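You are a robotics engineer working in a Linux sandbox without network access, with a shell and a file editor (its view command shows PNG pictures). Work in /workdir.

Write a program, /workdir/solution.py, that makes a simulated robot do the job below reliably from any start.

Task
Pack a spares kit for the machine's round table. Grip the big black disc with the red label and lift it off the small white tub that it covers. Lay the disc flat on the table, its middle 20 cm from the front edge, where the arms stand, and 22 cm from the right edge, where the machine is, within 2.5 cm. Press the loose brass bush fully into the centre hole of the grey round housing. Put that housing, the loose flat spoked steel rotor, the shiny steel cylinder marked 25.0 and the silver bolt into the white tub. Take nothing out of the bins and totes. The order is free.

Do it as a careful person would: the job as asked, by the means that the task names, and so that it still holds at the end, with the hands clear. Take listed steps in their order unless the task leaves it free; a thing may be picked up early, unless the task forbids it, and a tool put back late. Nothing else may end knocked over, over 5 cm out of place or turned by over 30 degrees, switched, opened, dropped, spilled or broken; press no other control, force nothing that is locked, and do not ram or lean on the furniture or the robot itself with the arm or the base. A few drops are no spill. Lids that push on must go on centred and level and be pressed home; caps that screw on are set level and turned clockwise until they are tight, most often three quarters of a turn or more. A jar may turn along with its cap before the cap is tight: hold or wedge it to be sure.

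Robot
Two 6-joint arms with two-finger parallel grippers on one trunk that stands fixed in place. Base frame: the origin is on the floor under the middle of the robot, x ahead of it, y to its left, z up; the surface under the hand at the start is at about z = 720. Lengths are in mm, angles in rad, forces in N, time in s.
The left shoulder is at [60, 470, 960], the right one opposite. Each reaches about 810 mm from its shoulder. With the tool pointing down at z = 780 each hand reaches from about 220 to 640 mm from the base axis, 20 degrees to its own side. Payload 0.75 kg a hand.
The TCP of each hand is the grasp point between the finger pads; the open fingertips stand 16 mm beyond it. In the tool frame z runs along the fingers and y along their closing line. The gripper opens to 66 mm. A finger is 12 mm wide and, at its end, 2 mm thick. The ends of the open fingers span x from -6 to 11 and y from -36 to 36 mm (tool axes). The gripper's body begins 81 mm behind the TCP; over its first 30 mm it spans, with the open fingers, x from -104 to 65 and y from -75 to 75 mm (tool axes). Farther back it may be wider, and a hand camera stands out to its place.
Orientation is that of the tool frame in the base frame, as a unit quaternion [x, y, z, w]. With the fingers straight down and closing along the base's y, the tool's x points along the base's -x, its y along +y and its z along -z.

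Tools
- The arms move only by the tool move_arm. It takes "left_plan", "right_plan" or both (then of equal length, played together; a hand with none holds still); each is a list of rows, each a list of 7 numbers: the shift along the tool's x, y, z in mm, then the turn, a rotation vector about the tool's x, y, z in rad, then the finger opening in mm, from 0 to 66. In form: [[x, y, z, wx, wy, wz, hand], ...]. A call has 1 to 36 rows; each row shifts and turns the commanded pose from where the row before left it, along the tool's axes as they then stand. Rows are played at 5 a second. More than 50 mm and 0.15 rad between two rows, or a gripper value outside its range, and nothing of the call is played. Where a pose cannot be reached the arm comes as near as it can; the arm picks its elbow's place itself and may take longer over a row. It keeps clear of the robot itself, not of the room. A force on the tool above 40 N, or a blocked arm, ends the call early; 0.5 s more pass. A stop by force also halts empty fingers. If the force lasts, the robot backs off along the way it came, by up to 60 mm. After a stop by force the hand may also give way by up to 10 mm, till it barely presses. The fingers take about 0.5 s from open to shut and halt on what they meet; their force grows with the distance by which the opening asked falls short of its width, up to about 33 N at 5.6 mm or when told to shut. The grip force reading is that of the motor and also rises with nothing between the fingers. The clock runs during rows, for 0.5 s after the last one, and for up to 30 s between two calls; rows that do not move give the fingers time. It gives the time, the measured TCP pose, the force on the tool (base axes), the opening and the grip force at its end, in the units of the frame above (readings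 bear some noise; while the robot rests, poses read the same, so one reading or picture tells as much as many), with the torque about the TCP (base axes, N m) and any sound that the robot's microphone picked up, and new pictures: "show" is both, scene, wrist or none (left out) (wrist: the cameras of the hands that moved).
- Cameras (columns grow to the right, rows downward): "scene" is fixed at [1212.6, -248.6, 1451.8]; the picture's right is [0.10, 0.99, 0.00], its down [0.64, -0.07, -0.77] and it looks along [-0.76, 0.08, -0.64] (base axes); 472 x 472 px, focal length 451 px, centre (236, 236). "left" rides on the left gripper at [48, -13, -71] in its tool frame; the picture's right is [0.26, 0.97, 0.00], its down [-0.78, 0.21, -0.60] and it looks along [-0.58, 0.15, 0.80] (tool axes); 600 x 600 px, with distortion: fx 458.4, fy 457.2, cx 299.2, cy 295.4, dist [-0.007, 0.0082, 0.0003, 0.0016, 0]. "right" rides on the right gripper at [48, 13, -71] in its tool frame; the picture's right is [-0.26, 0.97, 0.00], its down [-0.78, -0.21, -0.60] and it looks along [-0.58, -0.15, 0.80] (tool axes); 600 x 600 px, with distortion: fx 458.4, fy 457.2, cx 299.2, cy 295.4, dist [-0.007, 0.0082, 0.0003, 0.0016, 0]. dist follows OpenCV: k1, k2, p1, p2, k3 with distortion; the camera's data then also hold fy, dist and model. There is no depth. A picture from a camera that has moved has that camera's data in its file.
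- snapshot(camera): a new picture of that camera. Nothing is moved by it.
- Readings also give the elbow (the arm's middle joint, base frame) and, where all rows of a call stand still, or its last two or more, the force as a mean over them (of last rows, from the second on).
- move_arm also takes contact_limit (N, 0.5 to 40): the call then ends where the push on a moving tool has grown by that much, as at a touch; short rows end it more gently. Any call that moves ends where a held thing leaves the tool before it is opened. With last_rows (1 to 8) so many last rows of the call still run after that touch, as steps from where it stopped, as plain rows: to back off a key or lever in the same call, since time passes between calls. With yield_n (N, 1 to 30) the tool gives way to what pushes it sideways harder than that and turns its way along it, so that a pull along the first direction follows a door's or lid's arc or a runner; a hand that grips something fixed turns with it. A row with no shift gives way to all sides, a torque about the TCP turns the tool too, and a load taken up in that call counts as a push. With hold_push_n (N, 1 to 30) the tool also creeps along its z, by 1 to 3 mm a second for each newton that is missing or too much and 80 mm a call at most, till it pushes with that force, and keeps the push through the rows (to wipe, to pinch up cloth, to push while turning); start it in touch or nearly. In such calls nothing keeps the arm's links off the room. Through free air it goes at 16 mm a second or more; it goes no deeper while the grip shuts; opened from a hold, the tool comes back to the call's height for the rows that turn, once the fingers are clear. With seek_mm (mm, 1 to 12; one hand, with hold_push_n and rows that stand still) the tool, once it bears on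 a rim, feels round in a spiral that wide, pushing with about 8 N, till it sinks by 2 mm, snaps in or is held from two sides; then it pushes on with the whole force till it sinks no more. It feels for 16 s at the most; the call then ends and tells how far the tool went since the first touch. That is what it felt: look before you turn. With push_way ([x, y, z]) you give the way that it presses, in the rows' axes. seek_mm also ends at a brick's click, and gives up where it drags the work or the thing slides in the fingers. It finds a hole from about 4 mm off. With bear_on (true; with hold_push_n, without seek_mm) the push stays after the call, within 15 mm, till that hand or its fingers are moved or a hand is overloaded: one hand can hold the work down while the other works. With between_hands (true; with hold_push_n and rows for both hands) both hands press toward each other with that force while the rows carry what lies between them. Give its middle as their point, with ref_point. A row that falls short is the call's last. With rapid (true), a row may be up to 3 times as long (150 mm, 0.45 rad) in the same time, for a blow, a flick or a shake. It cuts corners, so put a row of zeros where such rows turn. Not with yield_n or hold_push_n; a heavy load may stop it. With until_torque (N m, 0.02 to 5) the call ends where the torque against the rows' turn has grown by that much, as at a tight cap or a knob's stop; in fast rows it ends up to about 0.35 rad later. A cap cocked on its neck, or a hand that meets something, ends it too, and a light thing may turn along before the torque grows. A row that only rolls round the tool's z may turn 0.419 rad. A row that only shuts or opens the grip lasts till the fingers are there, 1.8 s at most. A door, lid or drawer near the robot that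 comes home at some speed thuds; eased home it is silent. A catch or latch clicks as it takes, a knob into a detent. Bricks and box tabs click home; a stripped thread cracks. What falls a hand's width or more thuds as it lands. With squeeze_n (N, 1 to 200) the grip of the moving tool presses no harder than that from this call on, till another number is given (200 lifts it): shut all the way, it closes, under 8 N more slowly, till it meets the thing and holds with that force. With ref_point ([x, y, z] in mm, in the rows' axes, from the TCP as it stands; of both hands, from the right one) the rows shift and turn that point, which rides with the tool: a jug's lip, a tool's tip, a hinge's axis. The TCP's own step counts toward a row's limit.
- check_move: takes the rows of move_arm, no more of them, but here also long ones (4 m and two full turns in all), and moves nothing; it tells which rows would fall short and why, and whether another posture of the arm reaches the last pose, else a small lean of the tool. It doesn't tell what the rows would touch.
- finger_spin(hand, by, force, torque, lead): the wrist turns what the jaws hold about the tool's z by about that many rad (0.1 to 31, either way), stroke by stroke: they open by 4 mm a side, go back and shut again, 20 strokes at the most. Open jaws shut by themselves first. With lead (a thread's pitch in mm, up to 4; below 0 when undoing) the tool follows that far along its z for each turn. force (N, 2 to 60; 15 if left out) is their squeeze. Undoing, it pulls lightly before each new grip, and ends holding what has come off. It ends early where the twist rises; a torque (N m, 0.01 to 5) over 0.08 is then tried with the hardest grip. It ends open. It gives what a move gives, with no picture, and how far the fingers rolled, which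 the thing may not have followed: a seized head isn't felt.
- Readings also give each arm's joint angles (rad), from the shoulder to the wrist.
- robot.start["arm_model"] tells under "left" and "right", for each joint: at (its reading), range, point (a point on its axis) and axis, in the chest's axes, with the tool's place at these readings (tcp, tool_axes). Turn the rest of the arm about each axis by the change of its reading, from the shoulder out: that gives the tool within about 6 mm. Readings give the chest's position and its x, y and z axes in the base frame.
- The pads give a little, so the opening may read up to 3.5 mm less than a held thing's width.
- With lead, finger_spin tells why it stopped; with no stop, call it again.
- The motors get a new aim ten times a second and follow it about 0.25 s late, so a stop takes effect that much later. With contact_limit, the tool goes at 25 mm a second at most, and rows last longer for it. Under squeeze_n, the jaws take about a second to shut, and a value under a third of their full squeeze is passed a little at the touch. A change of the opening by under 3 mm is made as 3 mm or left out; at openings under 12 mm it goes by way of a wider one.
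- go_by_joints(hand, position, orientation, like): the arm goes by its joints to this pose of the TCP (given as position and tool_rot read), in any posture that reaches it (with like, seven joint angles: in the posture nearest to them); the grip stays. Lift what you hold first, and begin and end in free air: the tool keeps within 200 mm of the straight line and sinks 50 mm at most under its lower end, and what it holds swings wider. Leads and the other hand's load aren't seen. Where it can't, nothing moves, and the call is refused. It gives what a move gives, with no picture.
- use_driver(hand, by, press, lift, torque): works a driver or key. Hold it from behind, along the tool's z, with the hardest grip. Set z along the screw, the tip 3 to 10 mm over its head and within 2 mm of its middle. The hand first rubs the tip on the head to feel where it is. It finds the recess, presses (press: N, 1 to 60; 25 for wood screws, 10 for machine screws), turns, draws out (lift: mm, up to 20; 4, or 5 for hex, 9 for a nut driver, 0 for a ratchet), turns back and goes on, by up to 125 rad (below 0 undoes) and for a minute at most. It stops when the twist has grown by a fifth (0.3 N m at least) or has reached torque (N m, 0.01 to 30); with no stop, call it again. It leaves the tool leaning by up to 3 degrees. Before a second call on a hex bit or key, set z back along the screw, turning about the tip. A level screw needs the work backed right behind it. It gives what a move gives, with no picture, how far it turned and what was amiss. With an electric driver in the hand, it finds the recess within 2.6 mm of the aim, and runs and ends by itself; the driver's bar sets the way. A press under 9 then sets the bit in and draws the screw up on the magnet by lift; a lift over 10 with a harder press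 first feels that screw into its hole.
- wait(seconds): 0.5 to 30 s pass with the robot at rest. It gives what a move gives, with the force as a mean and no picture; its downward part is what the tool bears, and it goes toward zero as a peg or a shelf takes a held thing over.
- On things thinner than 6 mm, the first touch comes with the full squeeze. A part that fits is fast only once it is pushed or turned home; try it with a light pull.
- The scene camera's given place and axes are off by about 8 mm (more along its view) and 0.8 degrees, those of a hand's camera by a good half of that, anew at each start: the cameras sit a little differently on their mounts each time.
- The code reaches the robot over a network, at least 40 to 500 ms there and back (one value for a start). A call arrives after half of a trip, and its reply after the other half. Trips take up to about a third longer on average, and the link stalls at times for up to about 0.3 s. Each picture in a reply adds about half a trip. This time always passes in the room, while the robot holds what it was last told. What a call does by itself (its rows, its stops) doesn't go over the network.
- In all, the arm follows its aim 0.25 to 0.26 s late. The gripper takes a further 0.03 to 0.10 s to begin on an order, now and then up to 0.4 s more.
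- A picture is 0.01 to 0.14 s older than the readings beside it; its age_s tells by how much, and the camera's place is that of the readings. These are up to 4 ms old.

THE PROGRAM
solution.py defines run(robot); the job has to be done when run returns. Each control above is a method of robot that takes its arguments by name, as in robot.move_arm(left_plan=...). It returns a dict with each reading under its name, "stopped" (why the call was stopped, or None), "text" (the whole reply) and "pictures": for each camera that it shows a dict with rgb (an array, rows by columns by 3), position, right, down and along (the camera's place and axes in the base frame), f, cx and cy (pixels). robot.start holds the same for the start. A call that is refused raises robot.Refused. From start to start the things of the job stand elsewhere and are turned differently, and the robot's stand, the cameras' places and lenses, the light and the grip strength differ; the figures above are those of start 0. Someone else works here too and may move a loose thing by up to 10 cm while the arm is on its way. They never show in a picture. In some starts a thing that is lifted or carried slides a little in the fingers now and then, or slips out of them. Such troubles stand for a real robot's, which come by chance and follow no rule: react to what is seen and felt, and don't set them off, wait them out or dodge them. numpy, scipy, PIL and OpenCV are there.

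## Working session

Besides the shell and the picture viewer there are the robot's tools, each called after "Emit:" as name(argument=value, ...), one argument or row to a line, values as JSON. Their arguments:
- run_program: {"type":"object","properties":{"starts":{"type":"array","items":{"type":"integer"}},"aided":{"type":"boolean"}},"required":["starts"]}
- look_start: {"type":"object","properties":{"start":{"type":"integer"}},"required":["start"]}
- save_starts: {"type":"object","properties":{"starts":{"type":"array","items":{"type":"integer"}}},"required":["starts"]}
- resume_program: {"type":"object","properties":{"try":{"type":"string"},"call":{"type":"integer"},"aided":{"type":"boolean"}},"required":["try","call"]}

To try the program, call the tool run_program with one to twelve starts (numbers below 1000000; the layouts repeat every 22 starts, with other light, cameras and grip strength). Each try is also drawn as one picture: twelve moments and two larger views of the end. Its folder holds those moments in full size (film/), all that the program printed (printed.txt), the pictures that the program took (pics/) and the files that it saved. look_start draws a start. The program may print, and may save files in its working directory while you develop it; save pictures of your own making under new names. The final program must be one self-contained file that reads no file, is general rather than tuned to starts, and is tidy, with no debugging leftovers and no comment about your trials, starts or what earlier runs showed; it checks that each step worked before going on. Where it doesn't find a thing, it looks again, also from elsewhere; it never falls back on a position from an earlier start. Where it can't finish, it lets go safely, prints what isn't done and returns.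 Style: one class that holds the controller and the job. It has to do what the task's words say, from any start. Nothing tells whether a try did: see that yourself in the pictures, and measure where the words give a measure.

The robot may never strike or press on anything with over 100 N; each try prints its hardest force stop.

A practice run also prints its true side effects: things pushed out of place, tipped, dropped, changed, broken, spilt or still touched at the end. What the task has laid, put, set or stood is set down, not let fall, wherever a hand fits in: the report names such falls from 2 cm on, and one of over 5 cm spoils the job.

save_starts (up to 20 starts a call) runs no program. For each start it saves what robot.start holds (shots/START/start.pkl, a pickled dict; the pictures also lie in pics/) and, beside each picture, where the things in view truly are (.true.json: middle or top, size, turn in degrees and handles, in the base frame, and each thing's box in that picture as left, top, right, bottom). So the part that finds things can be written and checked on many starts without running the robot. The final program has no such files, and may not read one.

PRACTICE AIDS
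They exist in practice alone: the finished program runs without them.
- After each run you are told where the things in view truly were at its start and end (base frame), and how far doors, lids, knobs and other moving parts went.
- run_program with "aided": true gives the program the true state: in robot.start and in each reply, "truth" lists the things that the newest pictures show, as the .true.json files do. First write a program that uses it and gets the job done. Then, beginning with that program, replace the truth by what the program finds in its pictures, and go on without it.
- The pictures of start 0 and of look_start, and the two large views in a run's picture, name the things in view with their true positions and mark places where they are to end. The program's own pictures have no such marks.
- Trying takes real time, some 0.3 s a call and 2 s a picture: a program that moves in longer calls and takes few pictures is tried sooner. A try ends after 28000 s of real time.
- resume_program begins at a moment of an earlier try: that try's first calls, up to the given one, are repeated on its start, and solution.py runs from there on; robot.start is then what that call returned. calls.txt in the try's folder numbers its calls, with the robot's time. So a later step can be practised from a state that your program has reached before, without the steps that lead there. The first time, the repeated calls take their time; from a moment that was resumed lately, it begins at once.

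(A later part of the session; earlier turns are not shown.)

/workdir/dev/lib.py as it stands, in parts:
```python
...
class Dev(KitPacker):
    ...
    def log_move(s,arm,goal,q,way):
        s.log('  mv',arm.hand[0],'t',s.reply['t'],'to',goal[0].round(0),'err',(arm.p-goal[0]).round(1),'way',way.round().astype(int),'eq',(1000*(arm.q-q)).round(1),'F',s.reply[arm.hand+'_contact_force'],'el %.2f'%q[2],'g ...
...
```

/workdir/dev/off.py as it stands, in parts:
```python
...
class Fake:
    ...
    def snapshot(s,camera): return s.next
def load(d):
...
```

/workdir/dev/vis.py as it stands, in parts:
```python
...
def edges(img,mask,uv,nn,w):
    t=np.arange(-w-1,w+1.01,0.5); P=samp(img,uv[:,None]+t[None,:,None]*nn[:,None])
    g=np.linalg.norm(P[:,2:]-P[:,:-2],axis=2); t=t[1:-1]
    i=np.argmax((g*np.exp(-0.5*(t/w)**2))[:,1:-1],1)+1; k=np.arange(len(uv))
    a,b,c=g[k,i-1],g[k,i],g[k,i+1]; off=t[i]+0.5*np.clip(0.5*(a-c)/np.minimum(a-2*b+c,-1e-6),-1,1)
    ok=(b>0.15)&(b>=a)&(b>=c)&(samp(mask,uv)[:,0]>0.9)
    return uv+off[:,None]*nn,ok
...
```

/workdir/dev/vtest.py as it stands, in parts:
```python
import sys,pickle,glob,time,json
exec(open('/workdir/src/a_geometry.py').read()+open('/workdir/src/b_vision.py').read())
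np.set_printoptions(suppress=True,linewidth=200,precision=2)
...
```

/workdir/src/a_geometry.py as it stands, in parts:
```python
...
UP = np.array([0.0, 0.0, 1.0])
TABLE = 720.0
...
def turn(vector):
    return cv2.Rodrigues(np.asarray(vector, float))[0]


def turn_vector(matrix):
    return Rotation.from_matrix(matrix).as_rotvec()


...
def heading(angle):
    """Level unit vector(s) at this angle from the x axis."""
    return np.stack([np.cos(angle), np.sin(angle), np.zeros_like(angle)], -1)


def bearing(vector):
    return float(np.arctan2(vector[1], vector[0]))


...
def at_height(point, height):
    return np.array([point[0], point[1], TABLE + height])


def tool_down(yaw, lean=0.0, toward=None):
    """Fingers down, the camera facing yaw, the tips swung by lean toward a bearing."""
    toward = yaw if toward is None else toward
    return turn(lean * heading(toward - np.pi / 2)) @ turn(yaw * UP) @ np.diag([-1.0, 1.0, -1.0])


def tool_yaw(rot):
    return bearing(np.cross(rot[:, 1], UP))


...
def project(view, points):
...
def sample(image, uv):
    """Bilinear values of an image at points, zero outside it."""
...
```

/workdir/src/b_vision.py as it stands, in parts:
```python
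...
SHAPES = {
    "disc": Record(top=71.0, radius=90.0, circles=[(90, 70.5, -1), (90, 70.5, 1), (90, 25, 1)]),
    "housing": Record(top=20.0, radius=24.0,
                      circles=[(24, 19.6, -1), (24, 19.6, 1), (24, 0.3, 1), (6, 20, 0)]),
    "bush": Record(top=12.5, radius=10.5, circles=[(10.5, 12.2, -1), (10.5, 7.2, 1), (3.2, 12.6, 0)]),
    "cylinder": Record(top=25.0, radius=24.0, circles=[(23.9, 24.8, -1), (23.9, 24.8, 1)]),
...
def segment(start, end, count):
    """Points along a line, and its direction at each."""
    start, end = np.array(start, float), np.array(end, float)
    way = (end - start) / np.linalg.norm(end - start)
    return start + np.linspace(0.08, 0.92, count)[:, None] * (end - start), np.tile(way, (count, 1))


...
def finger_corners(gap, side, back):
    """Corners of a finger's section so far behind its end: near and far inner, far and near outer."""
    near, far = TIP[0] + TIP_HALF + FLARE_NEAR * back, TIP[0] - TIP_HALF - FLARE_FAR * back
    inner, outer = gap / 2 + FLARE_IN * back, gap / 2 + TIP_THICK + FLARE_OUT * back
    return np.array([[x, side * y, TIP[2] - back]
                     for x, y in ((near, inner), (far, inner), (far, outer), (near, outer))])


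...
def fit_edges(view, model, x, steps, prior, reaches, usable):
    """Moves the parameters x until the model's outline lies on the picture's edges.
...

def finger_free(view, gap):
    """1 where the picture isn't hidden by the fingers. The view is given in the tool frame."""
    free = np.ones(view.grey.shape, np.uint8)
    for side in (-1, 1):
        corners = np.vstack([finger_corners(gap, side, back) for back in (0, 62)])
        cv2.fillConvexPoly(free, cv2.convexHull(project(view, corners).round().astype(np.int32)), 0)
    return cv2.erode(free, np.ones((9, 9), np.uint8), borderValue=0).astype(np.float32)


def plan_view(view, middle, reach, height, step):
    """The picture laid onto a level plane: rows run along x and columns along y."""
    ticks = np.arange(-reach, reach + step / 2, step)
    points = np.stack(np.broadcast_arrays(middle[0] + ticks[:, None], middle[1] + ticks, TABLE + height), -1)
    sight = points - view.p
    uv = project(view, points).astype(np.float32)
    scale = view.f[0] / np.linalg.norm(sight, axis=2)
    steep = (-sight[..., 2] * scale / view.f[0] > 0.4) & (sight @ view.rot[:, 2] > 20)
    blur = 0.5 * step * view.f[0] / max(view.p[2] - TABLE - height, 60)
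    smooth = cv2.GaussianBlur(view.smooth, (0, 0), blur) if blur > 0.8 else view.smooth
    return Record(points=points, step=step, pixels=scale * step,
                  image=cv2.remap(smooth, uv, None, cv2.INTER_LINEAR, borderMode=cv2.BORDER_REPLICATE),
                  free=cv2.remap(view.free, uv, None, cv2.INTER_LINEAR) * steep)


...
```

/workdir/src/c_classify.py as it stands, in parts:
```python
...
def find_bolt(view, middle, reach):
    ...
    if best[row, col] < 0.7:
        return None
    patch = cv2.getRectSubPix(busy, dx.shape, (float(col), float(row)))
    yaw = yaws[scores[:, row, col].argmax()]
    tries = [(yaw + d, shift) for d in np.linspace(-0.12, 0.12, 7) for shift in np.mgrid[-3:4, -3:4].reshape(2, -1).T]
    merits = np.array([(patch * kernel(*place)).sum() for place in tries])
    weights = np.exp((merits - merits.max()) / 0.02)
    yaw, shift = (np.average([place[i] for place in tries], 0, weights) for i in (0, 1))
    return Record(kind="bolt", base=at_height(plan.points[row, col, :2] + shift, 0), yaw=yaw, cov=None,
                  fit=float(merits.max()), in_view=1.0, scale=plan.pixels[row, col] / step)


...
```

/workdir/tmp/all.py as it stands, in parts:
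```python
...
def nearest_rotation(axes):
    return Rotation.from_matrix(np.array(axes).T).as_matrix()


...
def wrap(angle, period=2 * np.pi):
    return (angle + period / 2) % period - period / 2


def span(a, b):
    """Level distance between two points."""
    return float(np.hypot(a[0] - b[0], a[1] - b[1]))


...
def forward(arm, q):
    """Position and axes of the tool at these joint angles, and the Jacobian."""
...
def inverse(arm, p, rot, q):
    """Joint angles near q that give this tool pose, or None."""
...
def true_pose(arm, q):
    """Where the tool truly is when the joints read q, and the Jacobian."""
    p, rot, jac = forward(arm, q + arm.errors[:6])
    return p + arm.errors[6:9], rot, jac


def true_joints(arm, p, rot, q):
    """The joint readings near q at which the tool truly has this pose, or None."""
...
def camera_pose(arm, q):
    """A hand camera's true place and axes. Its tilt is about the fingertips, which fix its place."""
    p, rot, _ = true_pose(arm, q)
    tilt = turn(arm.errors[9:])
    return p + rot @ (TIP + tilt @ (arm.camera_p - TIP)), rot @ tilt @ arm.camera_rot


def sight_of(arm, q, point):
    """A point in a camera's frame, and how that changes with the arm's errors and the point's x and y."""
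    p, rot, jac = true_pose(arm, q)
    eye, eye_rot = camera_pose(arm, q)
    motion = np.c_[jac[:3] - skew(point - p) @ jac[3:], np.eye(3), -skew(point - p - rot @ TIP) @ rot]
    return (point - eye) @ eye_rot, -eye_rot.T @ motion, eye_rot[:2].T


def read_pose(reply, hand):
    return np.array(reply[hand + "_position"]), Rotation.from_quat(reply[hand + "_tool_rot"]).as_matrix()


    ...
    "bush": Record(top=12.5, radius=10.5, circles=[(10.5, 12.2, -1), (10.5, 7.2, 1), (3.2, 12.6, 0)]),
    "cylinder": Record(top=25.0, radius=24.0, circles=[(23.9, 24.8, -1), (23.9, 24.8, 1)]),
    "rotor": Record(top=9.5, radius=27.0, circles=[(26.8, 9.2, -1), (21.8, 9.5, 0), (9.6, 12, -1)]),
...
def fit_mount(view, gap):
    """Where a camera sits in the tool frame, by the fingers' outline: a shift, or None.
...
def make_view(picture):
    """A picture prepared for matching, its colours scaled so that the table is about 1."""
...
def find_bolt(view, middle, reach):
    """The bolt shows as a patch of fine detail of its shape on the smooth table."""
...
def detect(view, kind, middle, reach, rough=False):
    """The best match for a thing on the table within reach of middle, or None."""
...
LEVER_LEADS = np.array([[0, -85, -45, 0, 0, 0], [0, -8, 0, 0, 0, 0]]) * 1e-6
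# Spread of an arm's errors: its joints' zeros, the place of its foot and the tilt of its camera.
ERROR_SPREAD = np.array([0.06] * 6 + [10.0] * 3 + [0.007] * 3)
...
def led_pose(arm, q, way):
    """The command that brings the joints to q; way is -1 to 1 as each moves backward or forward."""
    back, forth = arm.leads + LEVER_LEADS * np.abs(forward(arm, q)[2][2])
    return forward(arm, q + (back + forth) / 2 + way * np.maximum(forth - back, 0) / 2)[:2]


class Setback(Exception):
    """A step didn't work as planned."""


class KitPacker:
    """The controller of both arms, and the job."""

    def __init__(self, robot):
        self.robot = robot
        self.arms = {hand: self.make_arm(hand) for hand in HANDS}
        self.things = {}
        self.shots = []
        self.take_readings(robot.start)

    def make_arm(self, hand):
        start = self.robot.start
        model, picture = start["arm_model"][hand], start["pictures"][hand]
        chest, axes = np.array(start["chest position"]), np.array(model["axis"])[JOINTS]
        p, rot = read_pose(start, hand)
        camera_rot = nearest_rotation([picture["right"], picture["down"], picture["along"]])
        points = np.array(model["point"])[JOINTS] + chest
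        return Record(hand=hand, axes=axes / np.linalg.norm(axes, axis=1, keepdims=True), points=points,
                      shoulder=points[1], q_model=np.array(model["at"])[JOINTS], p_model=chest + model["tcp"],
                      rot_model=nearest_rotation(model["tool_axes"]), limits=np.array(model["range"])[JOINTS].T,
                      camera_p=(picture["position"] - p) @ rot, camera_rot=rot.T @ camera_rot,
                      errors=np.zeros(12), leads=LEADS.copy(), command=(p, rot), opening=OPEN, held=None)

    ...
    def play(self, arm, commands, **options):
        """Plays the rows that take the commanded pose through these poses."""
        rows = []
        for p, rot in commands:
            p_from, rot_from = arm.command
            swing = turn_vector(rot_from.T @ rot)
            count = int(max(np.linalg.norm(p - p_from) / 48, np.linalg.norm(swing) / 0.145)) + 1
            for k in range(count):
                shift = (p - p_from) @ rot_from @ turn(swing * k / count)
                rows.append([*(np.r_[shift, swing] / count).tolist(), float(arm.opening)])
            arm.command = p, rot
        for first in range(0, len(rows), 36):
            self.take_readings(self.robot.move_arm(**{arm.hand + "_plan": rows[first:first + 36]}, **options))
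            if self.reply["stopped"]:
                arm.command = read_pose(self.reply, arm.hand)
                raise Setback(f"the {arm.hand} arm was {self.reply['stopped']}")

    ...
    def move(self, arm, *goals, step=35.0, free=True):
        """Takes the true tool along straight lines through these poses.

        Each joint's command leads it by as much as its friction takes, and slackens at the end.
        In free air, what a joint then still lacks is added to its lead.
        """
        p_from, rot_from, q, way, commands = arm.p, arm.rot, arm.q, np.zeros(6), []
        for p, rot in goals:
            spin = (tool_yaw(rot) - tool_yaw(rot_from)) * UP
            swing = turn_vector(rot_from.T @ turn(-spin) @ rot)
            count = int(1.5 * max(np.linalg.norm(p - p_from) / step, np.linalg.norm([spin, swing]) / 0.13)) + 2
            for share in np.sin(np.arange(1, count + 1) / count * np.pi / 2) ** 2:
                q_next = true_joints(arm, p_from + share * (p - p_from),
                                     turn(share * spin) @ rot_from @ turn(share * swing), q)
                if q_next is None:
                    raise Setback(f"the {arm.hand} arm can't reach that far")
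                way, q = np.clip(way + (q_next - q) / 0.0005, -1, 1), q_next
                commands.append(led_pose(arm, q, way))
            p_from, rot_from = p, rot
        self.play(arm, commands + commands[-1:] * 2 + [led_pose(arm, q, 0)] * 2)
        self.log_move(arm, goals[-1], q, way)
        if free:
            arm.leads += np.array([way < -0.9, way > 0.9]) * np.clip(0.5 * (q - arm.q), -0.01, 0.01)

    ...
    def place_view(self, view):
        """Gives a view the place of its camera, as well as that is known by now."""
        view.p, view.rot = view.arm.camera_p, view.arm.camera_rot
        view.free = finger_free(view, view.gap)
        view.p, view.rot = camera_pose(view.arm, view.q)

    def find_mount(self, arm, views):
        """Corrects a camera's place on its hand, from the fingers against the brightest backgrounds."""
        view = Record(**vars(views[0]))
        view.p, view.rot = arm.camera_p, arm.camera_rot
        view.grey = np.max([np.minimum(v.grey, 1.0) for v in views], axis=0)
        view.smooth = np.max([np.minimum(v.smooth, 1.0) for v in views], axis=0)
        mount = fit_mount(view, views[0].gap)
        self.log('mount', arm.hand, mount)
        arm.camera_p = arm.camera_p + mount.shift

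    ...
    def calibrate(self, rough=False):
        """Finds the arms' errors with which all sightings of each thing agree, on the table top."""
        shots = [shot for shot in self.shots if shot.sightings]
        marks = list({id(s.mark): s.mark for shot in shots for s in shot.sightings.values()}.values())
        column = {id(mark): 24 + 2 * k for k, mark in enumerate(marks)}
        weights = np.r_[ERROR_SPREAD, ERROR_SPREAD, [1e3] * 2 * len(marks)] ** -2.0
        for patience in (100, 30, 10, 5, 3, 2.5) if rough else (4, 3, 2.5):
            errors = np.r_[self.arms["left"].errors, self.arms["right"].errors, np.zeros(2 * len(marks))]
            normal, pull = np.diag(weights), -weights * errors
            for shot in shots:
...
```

View /workdir/tmp/a.png

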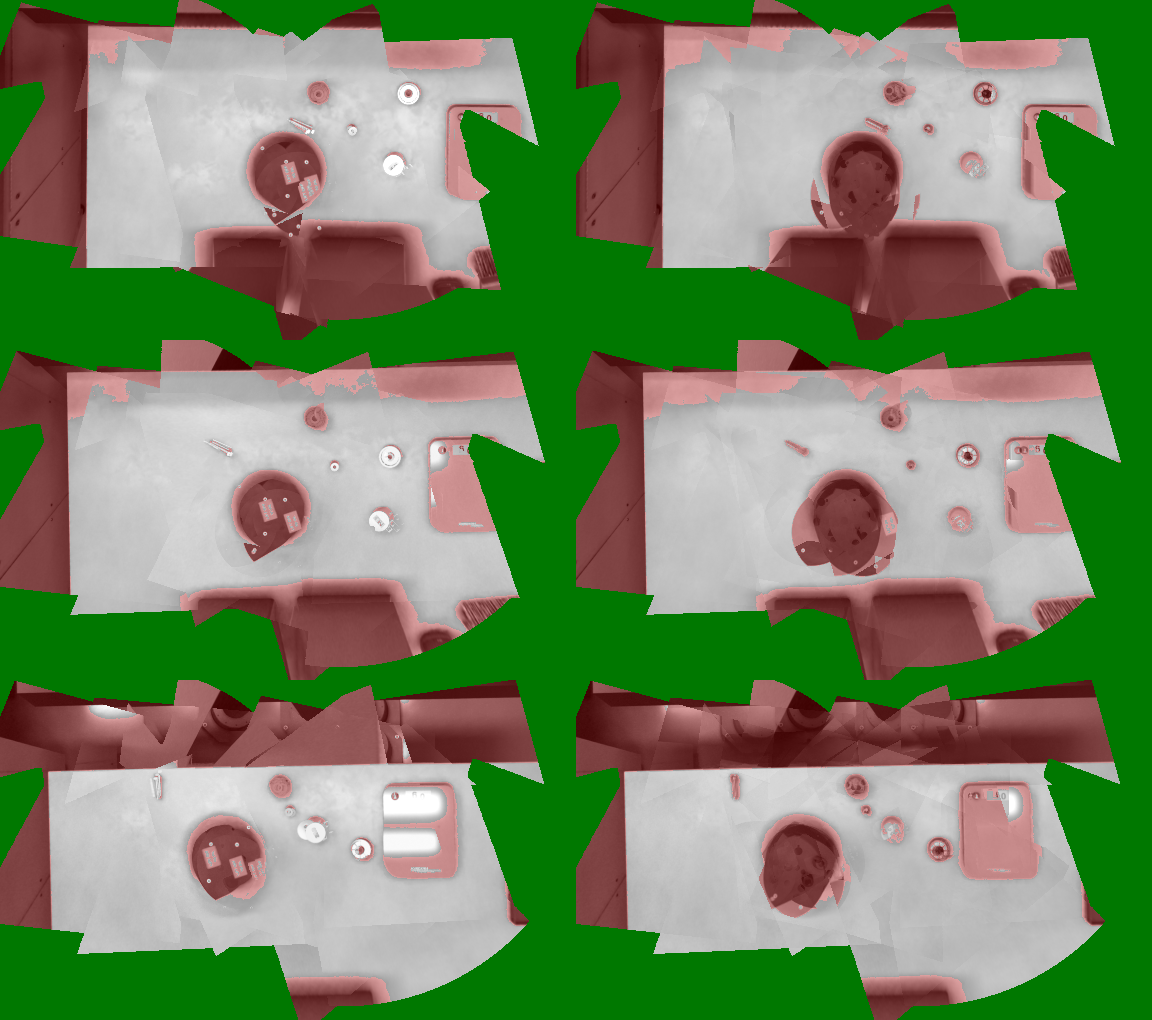

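```bash
cd /workdir; python3 - <<'E'
import pickle,numpy as np
st=pickle.load(open('shots/0/start.pkl','rb'))
print(np.array(st['arm_model']['left']['range']).round(2)); print([k for k in st])
E
cp -r src tmp/src_v0
python3 - <<'E'
import re
def sub(f,a,b,n=1):
    s=open(f).read(); assert a in s,(f,a); open(f,'w').write(s.replace(a,b) if n==0 else s.replace(a,b,n))
A='/workdir/src/a_geometry.py'; B='/workdir/src/b_vision.py'; C='/workdir/src/c_classify.py'
sub(A,'''def tool_down(yaw, lean=0.0, toward=None):
    """Fingers down, the camera facing yaw, the tips swung by lean toward a bearing."""
    toward = yaw if toward is None else toward
    return turn(lean * heading(toward - np.pi / 2)) @ turn(yaw * UP) @ np.diag([-1.0, 1.0, -1.0])


def tool_yaw(rot):
    return bearing(np.cross(rot[:, 1], UP))
''','''def tool_down(yaw, lean=0.0, roll=0.0):
    """Fingers down and the camera facing yaw, the tips swung ahead by lean and to the left by roll."""
    return turn(yaw * UP) @ turn([roll, 0, 0]) @ turn([0, -lean, 0]) @ np.diag([-1.0, 1.0, -1.0])


def tool_yaw(rot):
    return bearing(np.cross(rot[:, 1], UP))
''')
sub(B,'''"disc": Record(top=71.0, radius=90.0, circles=[(90, 70.5, -1), (90, 70.5, 1), (90, 25, 1)]),''','''"disc": Record(top=46.0, radius=90.0, circles=[(90, 45.5, -1), (90, 45.5, 1), (90, 0, 1)]),''')
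sub(B,'middle[1] + ticks, TABLE + height), -1)','middle[1] + ticks, middle[2] + height), -1)')
sub(B,'max(view.p[2] - TABLE - height, 60)','max(view.p[2] - middle[2] - height, 60)')
sub(B,'''def finger_free(view, gap):
    """1 where the picture isn't hidden by the fingers. The view is given in the tool frame."""
    free = np.ones(view.grey.shape, np.uint8)
    for side in (-1, 1):
        corners = np.vstack([finger_corners(gap, side, back) for back in (0, 62)])
        cv2.fillConvexPoly(free, cv2.convexHull(project(view, corners).round().astype(np.int32)), 0)
''','''def unhidden(view, bodies):
    """1 where none of these convex bodies, each given by its corners, hides the picture."""
    free = np.ones(view.grey.shape, np.uint8)
    for corners in bodies:
        cv2.fillConvexPoly(free, cv2.convexHull(project(view, corners).round().astype(np.int32)), 0)
''')
sub(C,'''base=at_height(plan.points[row, col, :2] + shift, 0), yaw=yaw''','''base=np.r_[plan.points[row, col, :2] + shift, middle[2]], yaw=yaw''')
E
cat > src/d_room.py <<'E'


# ---------------------------------------------------------------- the table

def median_shown(values, shown, axis):
    return np.ma.median(np.ma.masked_array(values, ~shown), axis)


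def table_edge(view, inside, outward, width):
    """The edge that is met going outward from a place on the table: a point and a normal, or None.

    Shade before an edge goes on darkening up to it, so the edge is where the darkening ends.
    """
    steps = np.arange(0, 600, 2.0)
    points = (inside + steps[:, None, None] * heading(outward)
              + np.arange(-width, width, 4.0)[:, None] * heading(outward + np.pi / 2))
    uv = project(view, points)
    level, shown = sample(view.smooth, uv).mean(2), sample(view.free, uv) > 0.9
    drop, shown = level[:-3] - level[3:], shown[:-3] & shown[3:]
    shown &= shown.sum(1, keepdims=True) >= 15
    darkening, change = (median_shown(d, shown, 1).filled(0) for d in (drop, np.abs(drop)))
    first = int(np.argmax(change > 0.07))
    if first < 8 or median_shown(level[first - 8:first], shown[first - 8:first], None) < 0.75:
        return None
    end = first + int(np.argmax(darkening[first:] < 0.008))
    distance = steps[end - 7 + change[end - 7:end + 4].argmax()] + 3

    def line(x, _):
        middle, along = inside + x[0] * heading(x[1]), width * heading(x[1] + np.pi / 2)
        return segment(middle - along, middle + along, 80)

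    x, _, in_view, fit = fit_edges(view, line, np.array([distance, outward]), [0.1, 0.002], np.diag([1e-4, 100]),
                                   (6, 4, 2), lambda uv, n: sample(view.free, uv) > 0.9)
    if in_view * width < 30 or fit < 0.4:
        return None
    return Record(point=inside + x[0] * heading(x[1]), normal=heading(x[1]))


def table_levels(views):
    """Places on the table, and the brightest and the usual level that the views show at each."""
    points = np.stack([*np.mgrid[200:950:5.0, -500:600:5.0], np.full((150, 220), TABLE)], -1)
    levels, shown = [], []
    for view in views:
        sight, uv = points - view.p, project(view, points)
        levels.append(sample(view.grey, uv))
        shown.append((sample(view.free, uv) > 0.9) & (sight @ view.rot[:, 2] > 50)
                     & (-sight[..., 2] > 0.45 * np.linalg.norm(sight, axis=2)))
    levels, shown = np.array(levels), np.array(shown)
    return points, np.ma.masked_array(levels, ~shown).max(0).filled(1), median_shown(levels, shown, 0).filled(1)


# ---------------------------------------------------------------- room to move

# The gripper's body in the tool frame: its rail, the box on its far side, its camera and the wrist.
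BODY = np.array([[x, y, z] for xs, ys, zs in (
    ((-32, 0, 32), range(-75, 76, 25), (-81,)), ((-104, -80, -55), (-25, 0, 25), (-81, -135)),
    ((40, 65), (-30, 0, 30), (-60,)), ((-45, 45), (-45, 45), (-150, -200))) for x in xs for y in ys for z in zs])
# What is in the way is given as upright columns: rows of x, y, radius and height above the table.
FAR = 1e5
PLATFORM = [188 - FAR, 0, FAR, 165]
BIN_HEIGHT, CLUTTER_HEIGHT = 195.0, 20.0
PIN_CIRCLE, SEAT = 20.0, 13.0


def hand_points(gap):
    return np.vstack([BODY] + [finger_corners(gap, side, back)
                               for side in (-1, 1) for back in (0, 7, 15, 25, 40, 60, 80)])


def columns_of(thing):
    if thing.kind == "tub":
        parts = [(x, y, 15, 60) for x in np.linspace(-45, 45, 5) for y in np.linspace(-45, 45, 5)]
    elif thing.kind == "bolt":
        parts = [(-24, 0, 10, 18)] + [(x, 0, 6, 13) for x in range(-16, 25, 8)]
    elif thing.kind == "disc":
        parts = [(0, 0, 90, 46), (0, 0, 12, 56)]
    elif thing.kind == "housing":
        parts = [(0, 0, 24, 20), (-PIN_CIRCLE, 0, 3, 30), (PIN_CIRCLE, 0, 3, 30)]
    else:
        parts = [(0, 0, SHAPES[thing.kind].radius, SHAPES[thing.kind].top + 1)]
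    parts = np.array(parts, float)
    return np.c_[parts[:, :2] @ turn(thing.yaw * UP)[:2, :2].T + thing.base[:2], parts[:, 2],
                 parts[:, 3] + thing.level - TABLE]


def corners_of(thing):
    """Points round a thing, at its foot and at its top."""
    ring = heading(np.linspace(0, 2 * np.pi, 16, endpoint=False))
    return np.vstack([np.array([x, y, z]) + radius * ring for x, y, radius, height in columns_of(thing)
                      for z in (thing.level, TABLE + height)])


def beside(points, columns):
    """Level distance from each point to each column."""
    return np.linalg.norm(points[:, None, :2] - columns[:, :2], axis=2) - columns[:, 2]


def clearance(points, columns):
    aside, above = beside(points, columns), points[:, 2:] - TABLE - columns[:, 3]
    return np.where((aside > 0) & (above > 0), np.hypot(aside, above), np.maximum(aside, above)).min(initial=FAR)


def between(p_from, rot_from, p, rot, share):
    """The pose at a share of the way between two, turning about the upright without passing behind."""
    spin = (tool_yaw(rot) - tool_yaw(rot_from)) * UP
    swing = turn_vector(rot_from.T @ turn(-spin) @ rot)
    return p_from + share * (p - p_from), turn(share * spin) @ rot_from @ turn(share * swing)


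def strain(arm, wrist):
    """How hard it is for the arm to have its wrist at these points: near full stretch it sticks."""
    stretch = np.linalg.norm(wrist - arm.shoulder, axis=-1)
    cost = (np.maximum(stretch - 520, 0) / 25) ** 2 + (np.maximum(260 - stretch, 0) / 30) ** 2
    return np.where(stretch < 572, cost, np.inf)
E
python3 - <<'E'
import sys; sys.path.insert(0,'/workdir/dev')
E
cat > tmp/t12.py <<'E'
import sys; sys.path.insert(0,'/workdir/dev')
from off import *
import glob
ims=[]
for f in sorted(glob.glob('/workdir/runs/00[589]_start0/pics/*.png'))[:0]: pass
J,V,L=load('009_start0') if 0 else (None,None,None)
E
ls runs/008_start0/pics runs/009_start0/pics | head -80
```

```text
[[-3.05  3.05]
 [-1.82  1.22]
 [ 0.    0.  ]
 [ 0.03  3.11]
 [-3.05  3.05]
 [-1.83  2.2 ]
 [-3.05  3.05]]
['stopped', 'text', 't', 'left_position', 'left_tool_rot', 'left_contact_force', 'left_wrist_torque', 'left_finger_gap', 'left_gripper_force', 'left_joint angles', 'left_elbow', 'right_position', 'right_tool_rot', 'right_contact_force', 'right_wrist_torque', 'right_finger_gap', 'right_gripper_force', 'right_joint angles', 'right_elbow', 'chest position', 'chest axes', 'pictures', 'arm_model']
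runs/008_start0/pics:
000_left.json
000_left.png
000_right.json
000_right.png
000_scene.json
000_scene.png
002_right.json
002_right.png
005_right.json
005_right.png
007_right.json
007_right.png
011_left.json
011_left.png
014_left.json
014_left.png
017_left.json
017_left.png
019_left.json
019_left.png

runs/009_start0/pics:
000_left.json
000_left.png
000_right.json
000_right.png
000_scene.json
000_scene.png
005_right.json
005_right.png
007_right.json
007_right.png
010_right.json
010_right.png
014_left.json
014_left.png
016_left.json
016_left.png
019_left.json
019_left.png
021_left.json
021_left.png
029_right.json
029_right.png
031_right.json
031_right.png
040_right.json
040_right.png
```

```bash
cd /workdir; cat > src/e_control.py <<'E'


# ---------------------------------------------------------------- the robot and the job

# By how much a joint's command has to lead it to move it backward and forward: a fixed part,
# a part per mm of the level lever from the joint to the tool, and a part per N mm of a load.
LEADS = np.outer([-1, 1], [2.3, 0, 0, 2.7, 3.8, 2.5]) * 1e-3
LEVER_LEADS = np.array([[0, -85, -45, 0, 0, 0], [0, -8, 0, 0, 0, 0]]) * 1e-6
LOAD_LEADS = np.array([[0, -5.7, -1.3, 0, 0, 0], [0, -1.4, -1.3, 0, 0, 0]]) * 1e-6
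# Spread of an arm's errors: its joints' zeros, the place of its foot and the tilt of its camera.
ERROR_SPREAD = np.array([0.06] * 6 + [10.0] * 3 + [0.007] * 3)
JOINT_NOISE = 0.002

# Places of a camera from which the table is surveyed, with the hand's yaw and lean in degrees.
SURVEY = {
    "right": [((320, -430, 1120), 0, -25), ((280, -220, 1120), 10, -20), ((300, -120, 1060), 50, -10),
              ((480, -300, 1040), 110, -10), ((500, -370, 930), 155, 25)],
    "left": [((280, 80, 1100), -30, -15), ((300, 120, 1020), 10, 0), ((420, 300, 1060), -90, -10),
             ((290, 300, 1120), -10, -20)],
}
FRONT_VIEWS = [((500, -370, 930), 155, 25), ((520, -420, 920), 165, 20), ((470, -300, 900), 150, 25)]
RIGHT_VIEWS = [((320, -430, 1120), 0, -25), ((420, -380, 1040), -70, -10), ((380, -450, 1060), -30, -20)]

# How things are gripped: the height of the fingertips over the foot, the width there, the
# opening to come with, and the weight in N.
GRIPS = {
    "disc": Record(low=47.0, width=24.0, opening=46.0, weight=7.0),
    "bush": Record(low=8.5, width=21.0, opening=38.0, weight=0.0),
    "housing": Record(low=8.0, width=48.0, opening=OPEN, weight=1.5),
    "cylinder": Record(low=10.0, width=48.0, opening=OPEN, weight=3.5),
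    "rotor": Record(low=2.5, width=54.0, opening=OPEN, weight=0.8),
    "bolt": Record(low=2.0, width=10.0, opening=28.0, weight=0.4),
    "tub": Record(low=46.0, width=4.0, opening=22.0, weight=0.0),
}
PAD = TIP - [0, 0, 4]
LEANS = np.radians([0, 5, 10, 15, 20, 26, 32, 38, -8, -16])
TURNS = np.radians(np.arange(-105, 106, 15))

# The tub's contents in the order of packing, each with its place in the tub and its foot's height.
LAYOUT = {"bolt": (14.0, 37.0, 2.0), "cylinder": (24.5, -1.0, 2.0), "housing": (-24.5, -1.0, 2.0),
          "rotor": (23.0, -1.0, 27.0)}
TUB_LEAN, BOLT_ROLL, TUB_WALL = np.radians(10.5), np.radians(20), 55.0
COVER_HEIGHT, FROM_FRONT, FROM_RIGHT = 25.0, 200.0, 220.0


def led_pose(arm, q, way):
    """The command that brings the joints to q; way is -1 to 1 as each moves backward or forward."""
    weight = GRIPS[arm.held.kind].weight if arm.held else 0.0
    back, forth = arm.leads + (LEVER_LEADS + weight * LOAD_LEADS) * np.abs(forward(arm, q)[2][2])
    return forward(arm, q + (back + forth) / 2 + way * np.maximum(forth - back, 0) / 2)[:2]


def grip_place(thing, rot):
    """Where the TCP is when it grips a thing with these axes."""
    lean = np.arccos(-rot[2, 2])
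    pad = thing.base + (GRIPS[thing.kind].low + 4 * np.cos(lean) + 5 * np.sin(lean)) * UP
    if thing.kind == "bolt":
        pad = pad - 6 * heading(thing.yaw)
    if thing.kind == "tub":
        pad = pad + TUB_WALL * heading(tool_yaw(rot) + thing.side * np.pi / 2)
    return pad - rot @ PAD


def set_at(thing, base, yaw=None):
    """A thing as it would be at another place."""
    return Record(**{**vars(thing), "base": base, "level": base[2], "mark": None,
                     "yaw": thing.yaw if yaw is None else yaw})


class Setback(Exception):
    """A step didn't work as planned."""


class KitPacker:
    """The controller of both arms, and the job."""

    def __init__(self, robot):
        self.robot = robot
        self.arms = {hand: self.make_arm(hand) for hand in HANDS}
        self.things, self.packed, self.shots = {}, {}, []
        self.fixtures, self.clutter = np.array([PLATFORM]), np.zeros((0, 4))
        self.front = self.right = self.goal = self.tub_home = self.tub_axis = None
        self.seated = False
        self.take_readings(robot.start)

    def make_arm(self, hand):
        start = self.robot.start
        model, picture = start["arm_model"][hand], start["pictures"][hand]
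        chest, axes = np.array(start["chest position"]), np.array(model["axis"])[JOINTS]
        p, rot = read_pose(start, hand)
        camera_rot = nearest_rotation([picture["right"], picture["down"], picture["along"]])
        points = np.array(model["point"])[JOINTS] + chest
        return Record(hand=hand, axes=axes / np.linalg.norm(axes, axis=1, keepdims=True), points=points,
                      shoulder=points[1], q_model=np.array(model["at"])[JOINTS], p_model=chest + model["tcp"],
                      rot_model=nearest_rotation(model["tool_axes"]), limits=np.array(model["range"])[JOINTS].T,
                      camera_p=(picture["position"] - p) @ rot, camera_rot=rot.T @ camera_rot,
                      errors=np.zeros(12), leads=LEADS.copy(), command=(p, rot), opening=OPEN, held=None,
                      parked=False)

    # ------------------------------------------------------------ moving

    def take_readings(self, reply):
        self.reply = reply
        for hand, arm in self.arms.items():
            q = np.array(reply[hand + "_joint angles"])[JOINTS]
            exact = inverse(arm, *read_pose(reply, hand), q)
            arm.q = q if exact is None else exact
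            arm.gap = reply[hand + "_finger_gap"]
            arm.p, arm.rot, _ = true_pose(arm, arm.q)

    def play(self, arm, commands, **options):
        """Plays the rows that take the commanded pose through these poses."""
        rows = []
        for p, rot in commands:
            p_from, rot_from = arm.command
            swing = turn_vector(rot_from.T @ rot)
            count = int(max(np.linalg.norm(p - p_from) / 48, np.linalg.norm(swing) / 0.145)) + 1
            for k in range(count):
                shift = (p - p_from) @ rot_from @ turn(swing * k / count)
                rows.append([*(np.r_[shift, swing] / count).tolist(), float(arm.opening)])
            arm.command = p, rot
        for first in range(0, len(rows), 36):
            self.take_readings(self.robot.move_arm(**{arm.hand + "_plan": rows[first:first + 36]}, **options))
            if self.reply["stopped"]:
                arm.command = read_pose(self.reply, arm.hand)
                raise Setback(f"the {arm.hand} arm was stopped: {self.reply['stopped']}")

    def regain_command(self, arm):
        """Makes the commanded pose known by giving it outright."""
        arm.command = p, rot = led_pose(arm, arm.q, 0)
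        self.take_readings(self.robot.go_by_joints(
            hand=arm.hand, position=p.tolist(), orientation=Rotation.from_matrix(rot).as_quat().tolist(),
            like=self.reply[arm.hand + "_joint angles"]))

    def move(self, arm, *goals, step=35.0, free=True):
        """Takes the true tool along straight lines through these poses.

        Each joint's command leads it by as much as its friction takes, and slackens at the end.
        In free air, what a joint then still lacks is added to its lead.
        """
        start, q, way, commands = (arm.p, arm.rot), arm.q, np.zeros(6), []
        for goal in goals:
            swing = max(np.linalg.norm(turn_vector(start[1].T @ goal[1])), abs(tool_yaw(goal[1]) - tool_yaw(start[1])))
            count = int(1.5 * max(np.linalg.norm(goal[0] - start[0]) / step, swing / 0.13)) + 2
            for share in np.sin(np.arange(1, count + 1) / count * np.pi / 2) ** 2:
                q_next = true_joints(arm, *between(*start, *goal, share), q)
                if q_next is None:
                    raise Setback(f"the {arm.hand} arm can't reach that far")
                way, q = np.clip(way + (q_next - q) / 0.0005, -1, 1), q_next
                commands.append(led_pose(arm, q, way))
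            start = goal
        arm.parked = False
        self.play(arm, commands + commands[-1:] * 2 + [led_pose(arm, q, 0)] * 2)
        self.log_move(arm, goals[-1], q, way)
        if free:
            arm.leads += np.array([way < -0.9, way > 0.9]) * np.clip(0.5 * (q - arm.q), -0.01, 0.01)

    def settle(self, arm, p, rot, tolerance=1.0):
        """Corrects a pose in free air until it is reached."""
        for _ in range(4):
            if np.linalg.norm(arm.p - p) > tolerance or np.linalg.norm(turn_vector(arm.rot.T @ rot)) > 0.03:
                self.move(arm, (p, rot))

    def travel(self, arm, p, rot):
        """Goes to a pose in free air, no higher than it takes to pass over what lies between."""
        for other in self.arms.values():
            if other is not arm:
                self.park(other)
        self.pass_over(arm, p, rot)

    def pass_over(self, arm, p, rot):
        points, margin = hand_points(arm.opening if arm.held is None else arm.gap), 25.0
        if arm.held:
            points, margin = np.vstack([points, arm.held.corners]), 10.0
        columns = np.vstack([self.obstacles(), self.clutter, [0, 0, FAR, 0]])
        height = -np.inf
        for share in np.linspace(0, 1, int(span(p, arm.p) / 15) + 8):
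            place, axes = between(arm.p, arm.rot, p, rot, share)
            offsets = points @ axes.T
            heights = TABLE + margin + columns[:, 3] - offsets[:, 2:]
            height = max(height, heights[beside(place + offsets, columns) < margin].max())
        corners = [(np.r_[place[:2], height], axes) for place, axes in ((arm.p, arm.rot), (p, rot)) if place[2] < height]
        self.move(arm, *corners, (p, rot), step=22.0 if arm.held else 35.0)

    def park(self, arm):
        if not arm.parked:
            side = np.sign(arm.shoulder[1])
            self.pass_over(arm, np.array([300, 420 * side, 1000]), tool_down(-0.2 * side))
            arm.parked = True

    def set_opening(self, arm, opening):
        if opening != arm.opening:
            arm.opening = opening
            self.play(arm, [arm.command] * 3)
E
cat > src/f_seeing.py <<'E'

    # ------------------------------------------------------------ seeing

    def take_view(self, arm):
        view = make_view(self.robot.snapshot(camera=arm.hand)["pictures"][arm.hand])
        view.arm, view.q, view.sightings = arm, arm.q, {}
        view.gap, view.load = arm.gap, [arm.held.corners] if arm.held and arm.held.kind != "bush" else []
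        self.shots.append(Record(arm=arm, q=arm.q, sightings=view.sightings))
        self.place_view(view)
        return view

    def place_view(self, view):
        """Gives a view the place of its camera, as well as that is known by now."""
        view.p, view.rot = view.arm.camera_p, view.arm.camera_rot
        fingers = [np.vstack([finger_corners(view.gap, side, back) for back in (0, 62)]) for side in (-1, 1)]
        view.free = unhidden(view, fingers + view.load)
        view.p, view.rot = camera_pose(view.arm, view.q)

    def view_from(self, arm, eye, yaw, lean):
        rot = tool_down(*np.radians([yaw, lean]))
        self.set_opening(arm, OPEN)
        self.travel(arm, eye - rot @ arm.camera_p, rot)
        return self.take_view(arm)

    def look_at(self, arms, point, distance, aside=0.0):
        """A view of a point between the open fingers, from as steeply above as an arm reaches."""
        options = []
        for arm in arms:
            for lean in np.arange(-0.45, 0.5, 0.1):
                rot = tool_down(bearing(point - arm.shoulder) + aside, lean)
                p = point - rot @ (arm.camera_p + distance * arm.camera_rot[:, 2])
                options.append(Record(arm=arm, p=p, rot=rot, cost=2 * lean + 0.5 * arm.parked))
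        pose = self.easiest(options, OPEN, self.obstacles(), 20.0)
        if pose is None:
            return None
        self.set_opening(pose.arm, OPEN)
        self.travel(pose.arm, pose.p, pose.rot)
        return self.take_view(pose.arm)

    def find_mount(self, arm, views):
        """Corrects a camera's place on its hand, from the fingers against the brightest backgrounds."""
        view = Record(**vars(views[0]))
        view.p, view.rot = arm.camera_p, arm.camera_rot
        view.grey = np.max([np.minimum(v.grey, 1.0) for v in views], axis=0)
        view.smooth = np.max([np.minimum(v.smooth, 1.0) for v in views], axis=0)
        mount = fit_mount(view, views[0].gap)
        self.log('mount', arm.hand, mount)
        arm.camera_p = arm.camera_p + mount.shift

    def note(self, view, seen, level, stray):
        """Records a sighting of a thing whose foot is at level. Over stray from its mark, it gets a new one."""
        known = self.things.get(seen.kind)
        moved = known is None or known.mark is None or span(known.base, seen.base) > stray
        seen.mark = Record(xy=seen.base[:2].copy(), anchor=None) if moved else known.mark
        seen.level = level
        if seen.cov is not None:
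            top = SHAPES[seen.kind].top
            sight = seen.base + top * UP - view.p
            along = 0.7 / (SHAPES[seen.kind].radius * seen.scale) + seen.doubt
            seen.cov = seen.cov + np.outer(sight, sight) * along ** 2 + np.eye(3) * (0.1 + 0.3 / seen.scale) ** 2
            view.sightings[seen.kind] = Record(sight=sight @ view.rot, cov=view.rot.T @ seen.cov @ view.rot,
                                               mark=seen.mark, height=level + top)
            seen.base = seen.base + seen.cov[2] / (seen.cov[2, 2] + 1.0) * (level - seen.base[2])
        if seen.kind == "tub":
            seen.side = known.side if known else 1
            if known:
                seen.yaw = known.yaw + wrap(seen.yaw - known.yaw, np.pi / 2)
        self.things[seen.kind] = seen

    def calibrate(self, rough=False):
        """Finds the arms' errors with which all sightings of each thing agree, on the table top."""
        shots = [shot for shot in self.shots if shot.sightings]
        marks = list({id(s.mark): s.mark for shot in shots for s in shot.sightings.values()}.values())
        column = {id(mark): 24 + 2 * k for k, mark in enumerate(marks)}
        spreads = [1e3 if mark.anchor is None else 2.0 for mark in marks]
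        weights = np.r_[ERROR_SPREAD, ERROR_SPREAD, np.repeat(spreads, 2)] ** -2.0
        for patience in (100, 30, 10, 5, 3, 2.5) if rough else (4, 3, 2.5):
            errors = np.concatenate([self.arms[hand].errors for hand in HANDS]
                                    + [m.xy - (m.xy if m.anchor is None else m.anchor) for m in marks])
            normal, pull = np.diag(weights), -weights * errors
            for shot in shots:
                count, first = len(shot.sightings), 12 * HANDS.index(shot.arm.hand)
                jac, miss, cov = np.zeros((3 * count, len(errors))), np.zeros(3 * count), np.zeros((3 * count,) * 2)
                for k, s in enumerate(shot.sightings.values()):
                    rows, at = slice(3 * k, 3 * k + 3), column[id(s.mark)]
                    sight, jac[rows, first:first + 12], jac[rows, at:at + 2] = sight_of(
                        shot.arm, shot.q, np.r_[s.mark.xy, s.height])
                    miss[rows] = s.sight - sight
                    noise = JOINT_NOISE * jac[rows, first:first + 6]
                    own = s.cov + noise @ noise.T
                    excess = miss[rows] @ np.linalg.solve(own, miss[rows]) / patience ** 2
                    cov[rows, rows] = s.cov + max(excess - 1, 0) * own
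                noise = JOINT_NOISE * jac[:, first:first + 6]
                weighted = np.linalg.solve(cov + noise @ noise.T, jac).T
                normal, pull = normal + weighted @ jac, pull + weighted @ miss
            change = np.linalg.solve(normal, pull)
            for k, hand in enumerate(HANDS):
                self.arms[hand].errors += change[12 * k:12 * k + 12]
            for mark in marks:
                mark.xy += change[column[id(mark)]:][:2]
        self.take_readings(self.reply)

    def spot(self, kind, view, reach, middle=None):
        """Whether a view shows a thing within reach of its last place; the sighting is recorded."""
        if view is None:
            return False
        if middle is None:
            middle = np.r_[self.things[kind].base[:2], self.things[kind].level]
        seen = detect(view, kind, middle, reach)
        self.log_seen(kind, seen, view)
        if seen is None or not self.plausible(seen):
            return False
        if seen.cov is not None and abs(seen.base[2] - middle[2]) < 8:
            self.note(view, seen, middle[2], 8.0)
            self.calibrate()
            self.place_view(view)
            seen = detect(view, kind, np.r_[seen.base[:2], middle[2]], 12.0) or seen
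        self.note(view, seen, middle[2], 12.0)
        return True

    def plausible(self, seen):
        """Whether a sighting is on the open table, and not in the place of another thing."""
        others = [columns_of(t) for kind, t in self.things.items() if kind not in (seen.kind, "disc", "tub")]
        return (beside(seen.base[None], np.vstack([self.fixtures] + (others if seen.kind == "bolt" else []))).min() > 5
                and (self.front is None or self.inside(seen.base) > 0))

    def inside(self, points):
        """How far points lie within the table's front and right edges."""
        return np.minimum(*[(edge.point - points) @ edge.normal for edge in (self.front, self.right)])

    def find(self, kind, level=TABLE):
        """Looks for a thing round its last place, from several sides, and then all over the table."""
        arms = [arm for arm in self.arms.values() if arm.held is None]
        if kind in self.things:
            top = self.things[kind].base + SHAPES[kind].top * UP
            for distance, aside in ((280, 0.0), (330, 0.7), (330, -0.7)):
                if self.spot(kind, self.look_at(arms, top, distance, aside), 130.0):
                    return
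            level = self.things[kind].level
        for arm in arms:
            for pose in SURVEY[arm.hand][:4]:
                if self.spot(kind, self.view_from(arm, *pose), 400.0, np.array([450, 0, level])):
                    return
        raise Setback(f"the {kind} is nowhere to be seen")

    def survey(self):
        """Measures the arms' errors and maps the table."""
        views = []
        for arm in self.arms.values():
            self.regain_command(arm)
        for hand, poses in SURVEY.items():
            own = [self.view_from(self.arms[hand], *pose) for pose in poses]
            self.find_mount(self.arms[hand], own)
            views += own
        for rough in (True, False):
            for view in views:
                self.place_view(view)
                view.sightings.clear()
                for kind in ("disc", "housing", "bush", "cylinder", "rotor"):
                    level = TABLE + COVER_HEIGHT * (kind == "disc")
                    middle, reach = (self.things[kind].mark.xy, 30) if not rough and kind in self.things else ((450, 0), 400)
                    seen = detect(view, kind, np.r_[middle, level], reach, rough)
                    if seen:
                        self.note(view, seen, level, 90.0 if rough else 30.0)
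            if len(self.things) < 3:
                raise Setback("too few things are in sight")
            self.calibrate(rough)
        for thing in self.things.values():
            thing.base, thing.mark.anchor = np.r_[thing.mark.xy, thing.level], thing.mark.xy.copy()
        for view in views:
            self.place_view(view)
        self.map_table(views)
        bolts = [find_bolt(view, at_height((450, 0), 0), 400) for view in views]
        bolts = [seen for seen in bolts if seen and self.plausible(seen)]
        if bolts:
            self.note(None, max(bolts, key=lambda seen: seen.fit), TABLE, 0.0)

    def map_table(self, views):
        """Finds the table's edges, the row of bins behind the things, and what else lies about."""
        if "disc" not in self.things:
            self.find("disc", TABLE + COVER_HEIGHT)
        disc = self.things["disc"].base
        front = self.find_edge(views[4], FRONT_VIEWS, at_height((disc[0], -200), 0), np.pi, 200)
        self.right = self.find_edge(views[0], RIGHT_VIEWS, at_height((front.point[0] + 150, -250), 0), -np.pi / 2, 130)
        self.front = front
        normals = np.array([front.normal[:2], self.right.normal[:2]])
        self.goal = at_height(np.linalg.solve(normals, [front.point @ front.normal - FROM_FRONT,
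                                                        self.right.point @ self.right.normal - FROM_RIGHT]), 0)
        points, brightest, usual = table_levels(views)
        flat = points.reshape(-1, 3)
        bare = (self.inside(flat) > 15) & (np.linalg.norm(flat[:, :2] - disc[:2], axis=1) > 175)
        bare &= beside(flat, np.vstack([columns_of(t) for t in self.things.values()])).min(1) > 12
        bare = bare.reshape(usual.shape)

        def patches(mask):
            return cv2.morphologyEx((mask & bare).astype(np.uint8), cv2.MORPH_OPEN, np.ones((5, 5))) > 0

        bins = patches(brightest < 0.5) & (points[..., 0] > disc[0]) & (np.abs(points[..., 1] - disc[1]) < 450)
        back = points[bins][:, 0].min(initial=950.0)
        self.fixtures = np.array([PLATFORM, [back + FAR, 0, FAR, BIN_HEIGHT]])
        clutter = patches(usual < 0.74) & (points[..., 0] < back)
        rims = points[clutter & (cv2.erode(clutter.astype(np.uint8), np.ones((3, 3))) == 0)]
        self.clutter = np.c_[rims[:, :2], np.tile([2.0, CLUTTER_HEIGHT], (len(rims), 1))]
        self.log('edges', self.front, self.right, 'goal', self.goal, 'back', back, 'clutter', len(rims))

    def find_edge(self, view, poses, inside, outward, width):
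        edge = table_edge(view, inside, outward, width)
        for pose in poses:
            edge = edge or table_edge(self.view_from(self.arms["right"], *pose), inside, outward, width)
        if edge is None:
            raise Setback("an edge of the table is nowhere to be seen")
        return edge
E
cat > src/g_planning.py <<'E'

    # ------------------------------------------------------------ planning

    def obstacles(self, *but):
        """All that is in the way, but for these things and what is in a hand."""
        but += tuple(arm.held.kind for arm in self.arms.values() if arm.held)
        return np.vstack([self.fixtures] + [columns_of(t) for kind, t in self.things.items() if kind not in but])

    def easiest(self, options, gap, columns, margin=1.5):
        """The best of these poses by reach and by room round the hand, or None if none will do."""
        hand, best = hand_points(gap), None
        for option in options:
            option.cost += strain(option.arm, option.p - 200 * option.rot[:, 2])
        for option in sorted(options, key=lambda o: o.cost):
            if option.cost >= (best.cost if best else np.inf):
                break
            points = hand @ option.rot.T + option.p
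            room = clearance(points, columns)
            near = self.clutter[beside(option.p[None], self.clutter)[0] < 70]
            option.cost += (max(14 - min(room, max(clearance(points, near), 0)), 0) / 5) ** 2
            if room > margin and (best is None or option.cost < best.cost) and self.reaches(option):
                best = option
        return best

    def reaches(self, option):
        arm, yaw = option.arm, tool_yaw(option.rot)
        ahead = bearing(option.p - arm.shoulder)
        guess = np.array([ahead, 0.5, 1.3, 0.0, 1.3, ahead - yaw])
        return abs(yaw) < 2.9 and true_joints(arm, option.p, option.rot, guess) is not None

    def stance(self, arm, thing, lean, gap, columns=None, rots=None):
        """The best pose in which an arm has a thing between its fingers, leaning by so much."""
        ahead = bearing(thing.base - arm.shoulder)
        if rots is None and thing.kind == "bolt":
            rots = [tool_down(thing.yaw + flip, lean, roll) for flip in (0, np.pi) for roll in (0, -0.12, 0.12, -0.24, 0.24)]
        elif rots is None:
            rots = [tool_down(ahead + aside, lean) for aside in TURNS]
        options = [Record(arm=arm, p=grip_place(thing, rot), rot=rot, lean=lean,
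                          cost=(wrap(tool_yaw(rot) - ahead) / 1.5) ** 2 + (rot[2, 1] / 0.15) ** 2) for rot in rots]
        return self.easiest(options, gap, self.obstacles(thing.kind) if columns is None else columns)

    def plan_grip(self, kind, onward):
        """The best grip on a thing from which onward(arm, lean) has a pose as well, or None."""
        best = None
        for arm in self.arms.values():
            for lean in LEANS:
                grip = self.stance(arm, self.things[kind], lean, GRIPS[kind].opening)
                if grip and (best is None or grip.cost + (lean / 0.26) ** 2 < best.cost):
                    after = onward(arm, lean)
                    grip.cost += (lean / 0.26) ** 2 + (after.cost if after else np.inf)
                    if after and (best is None or grip.cost < best.cost):
                        best = grip
        return best

    def free_places(self, kind, room):
        """Places on the table with so much room round them, and how crowded each is."""
        places = np.stack([*np.mgrid[270:720:15.0, -420:420:15.0].reshape(2, -1), np.full(30 * 56, TABLE)], -1)
        taken = np.vstack([self.obstacles(kind), self.clutter, [*self.goal[:2], SHAPES["disc"].radius, 0]])
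        spare = np.minimum(beside(places, taken).min(1), self.inside(places)) - room
        return places[spare > 0], (np.maximum(30 - spare[spare > 0], 0) / 20) ** 2

    def plan_stopover(self, arm, lean, kind, takers):
        """The best pose to set a thing down at a place where one of the takers reaches it upright."""
        thing = self.things[kind]
        places, costs = self.free_places(kind, SHAPES[kind].radius + 14)

        def strains(arm, lean):
            ahead = (places - arm.shoulder) * [1, 1, 0]
            ahead /= np.linalg.norm(ahead, axis=1, keepdims=True)
            return strain(arm, places + 30 * UP + 200 * (np.cos(lean) * UP - np.sin(lean) * ahead))

        costs = costs + strains(arm, lean) + np.min([strains(taker, 0.05) for taker in takers], 0)
        costs += np.linalg.norm(places - thing.base, axis=1) / 150
        for k in np.argsort(costs)[:10]:
            there = set_at(thing, places[k])
            pose = np.isfinite(costs[k]) and self.stance(arm, there, lean, GRIPS[kind].opening)
            if pose and any(self.stance(taker, there, small, GRIPS[kind].opening) for taker in takers for small in LEANS[:3]):
                pose.cost, pose.base = pose.cost + costs[k], places[k]
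                return pose
        return None

    def plan_packing(self, arm, lean, kind, tub):
        """The best pose to set a thing at its place in a tub that stands so."""
        if abs(lean) > (2 * TUB_LEAN if kind == "bolt" else TUB_LEAN):
            return None
        along, across, height = LAYOUT[kind]
        axis = tub.yaw + tub.turn
        base = tub.base + along * heading(axis) + across * heading(axis + tub.hand * np.pi / 2) + height * UP
        roll = BOLT_ROLL * tub.hand * (kind == "bolt")
        lean = np.clip(lean, -TUB_LEAN, TUB_LEAN)
        thing = set_at(Record(kind=kind), base, axis)
        pose = self.stance(arm, thing, lean, GRIPS[kind].width + 6, self.obstacles("tub", kind),
                           [tool_down(axis, lean, roll), tool_down(axis + np.pi, lean, -roll)])
        if pose:
            pose.base = base
        return pose
E
```

```text
(no output)
```

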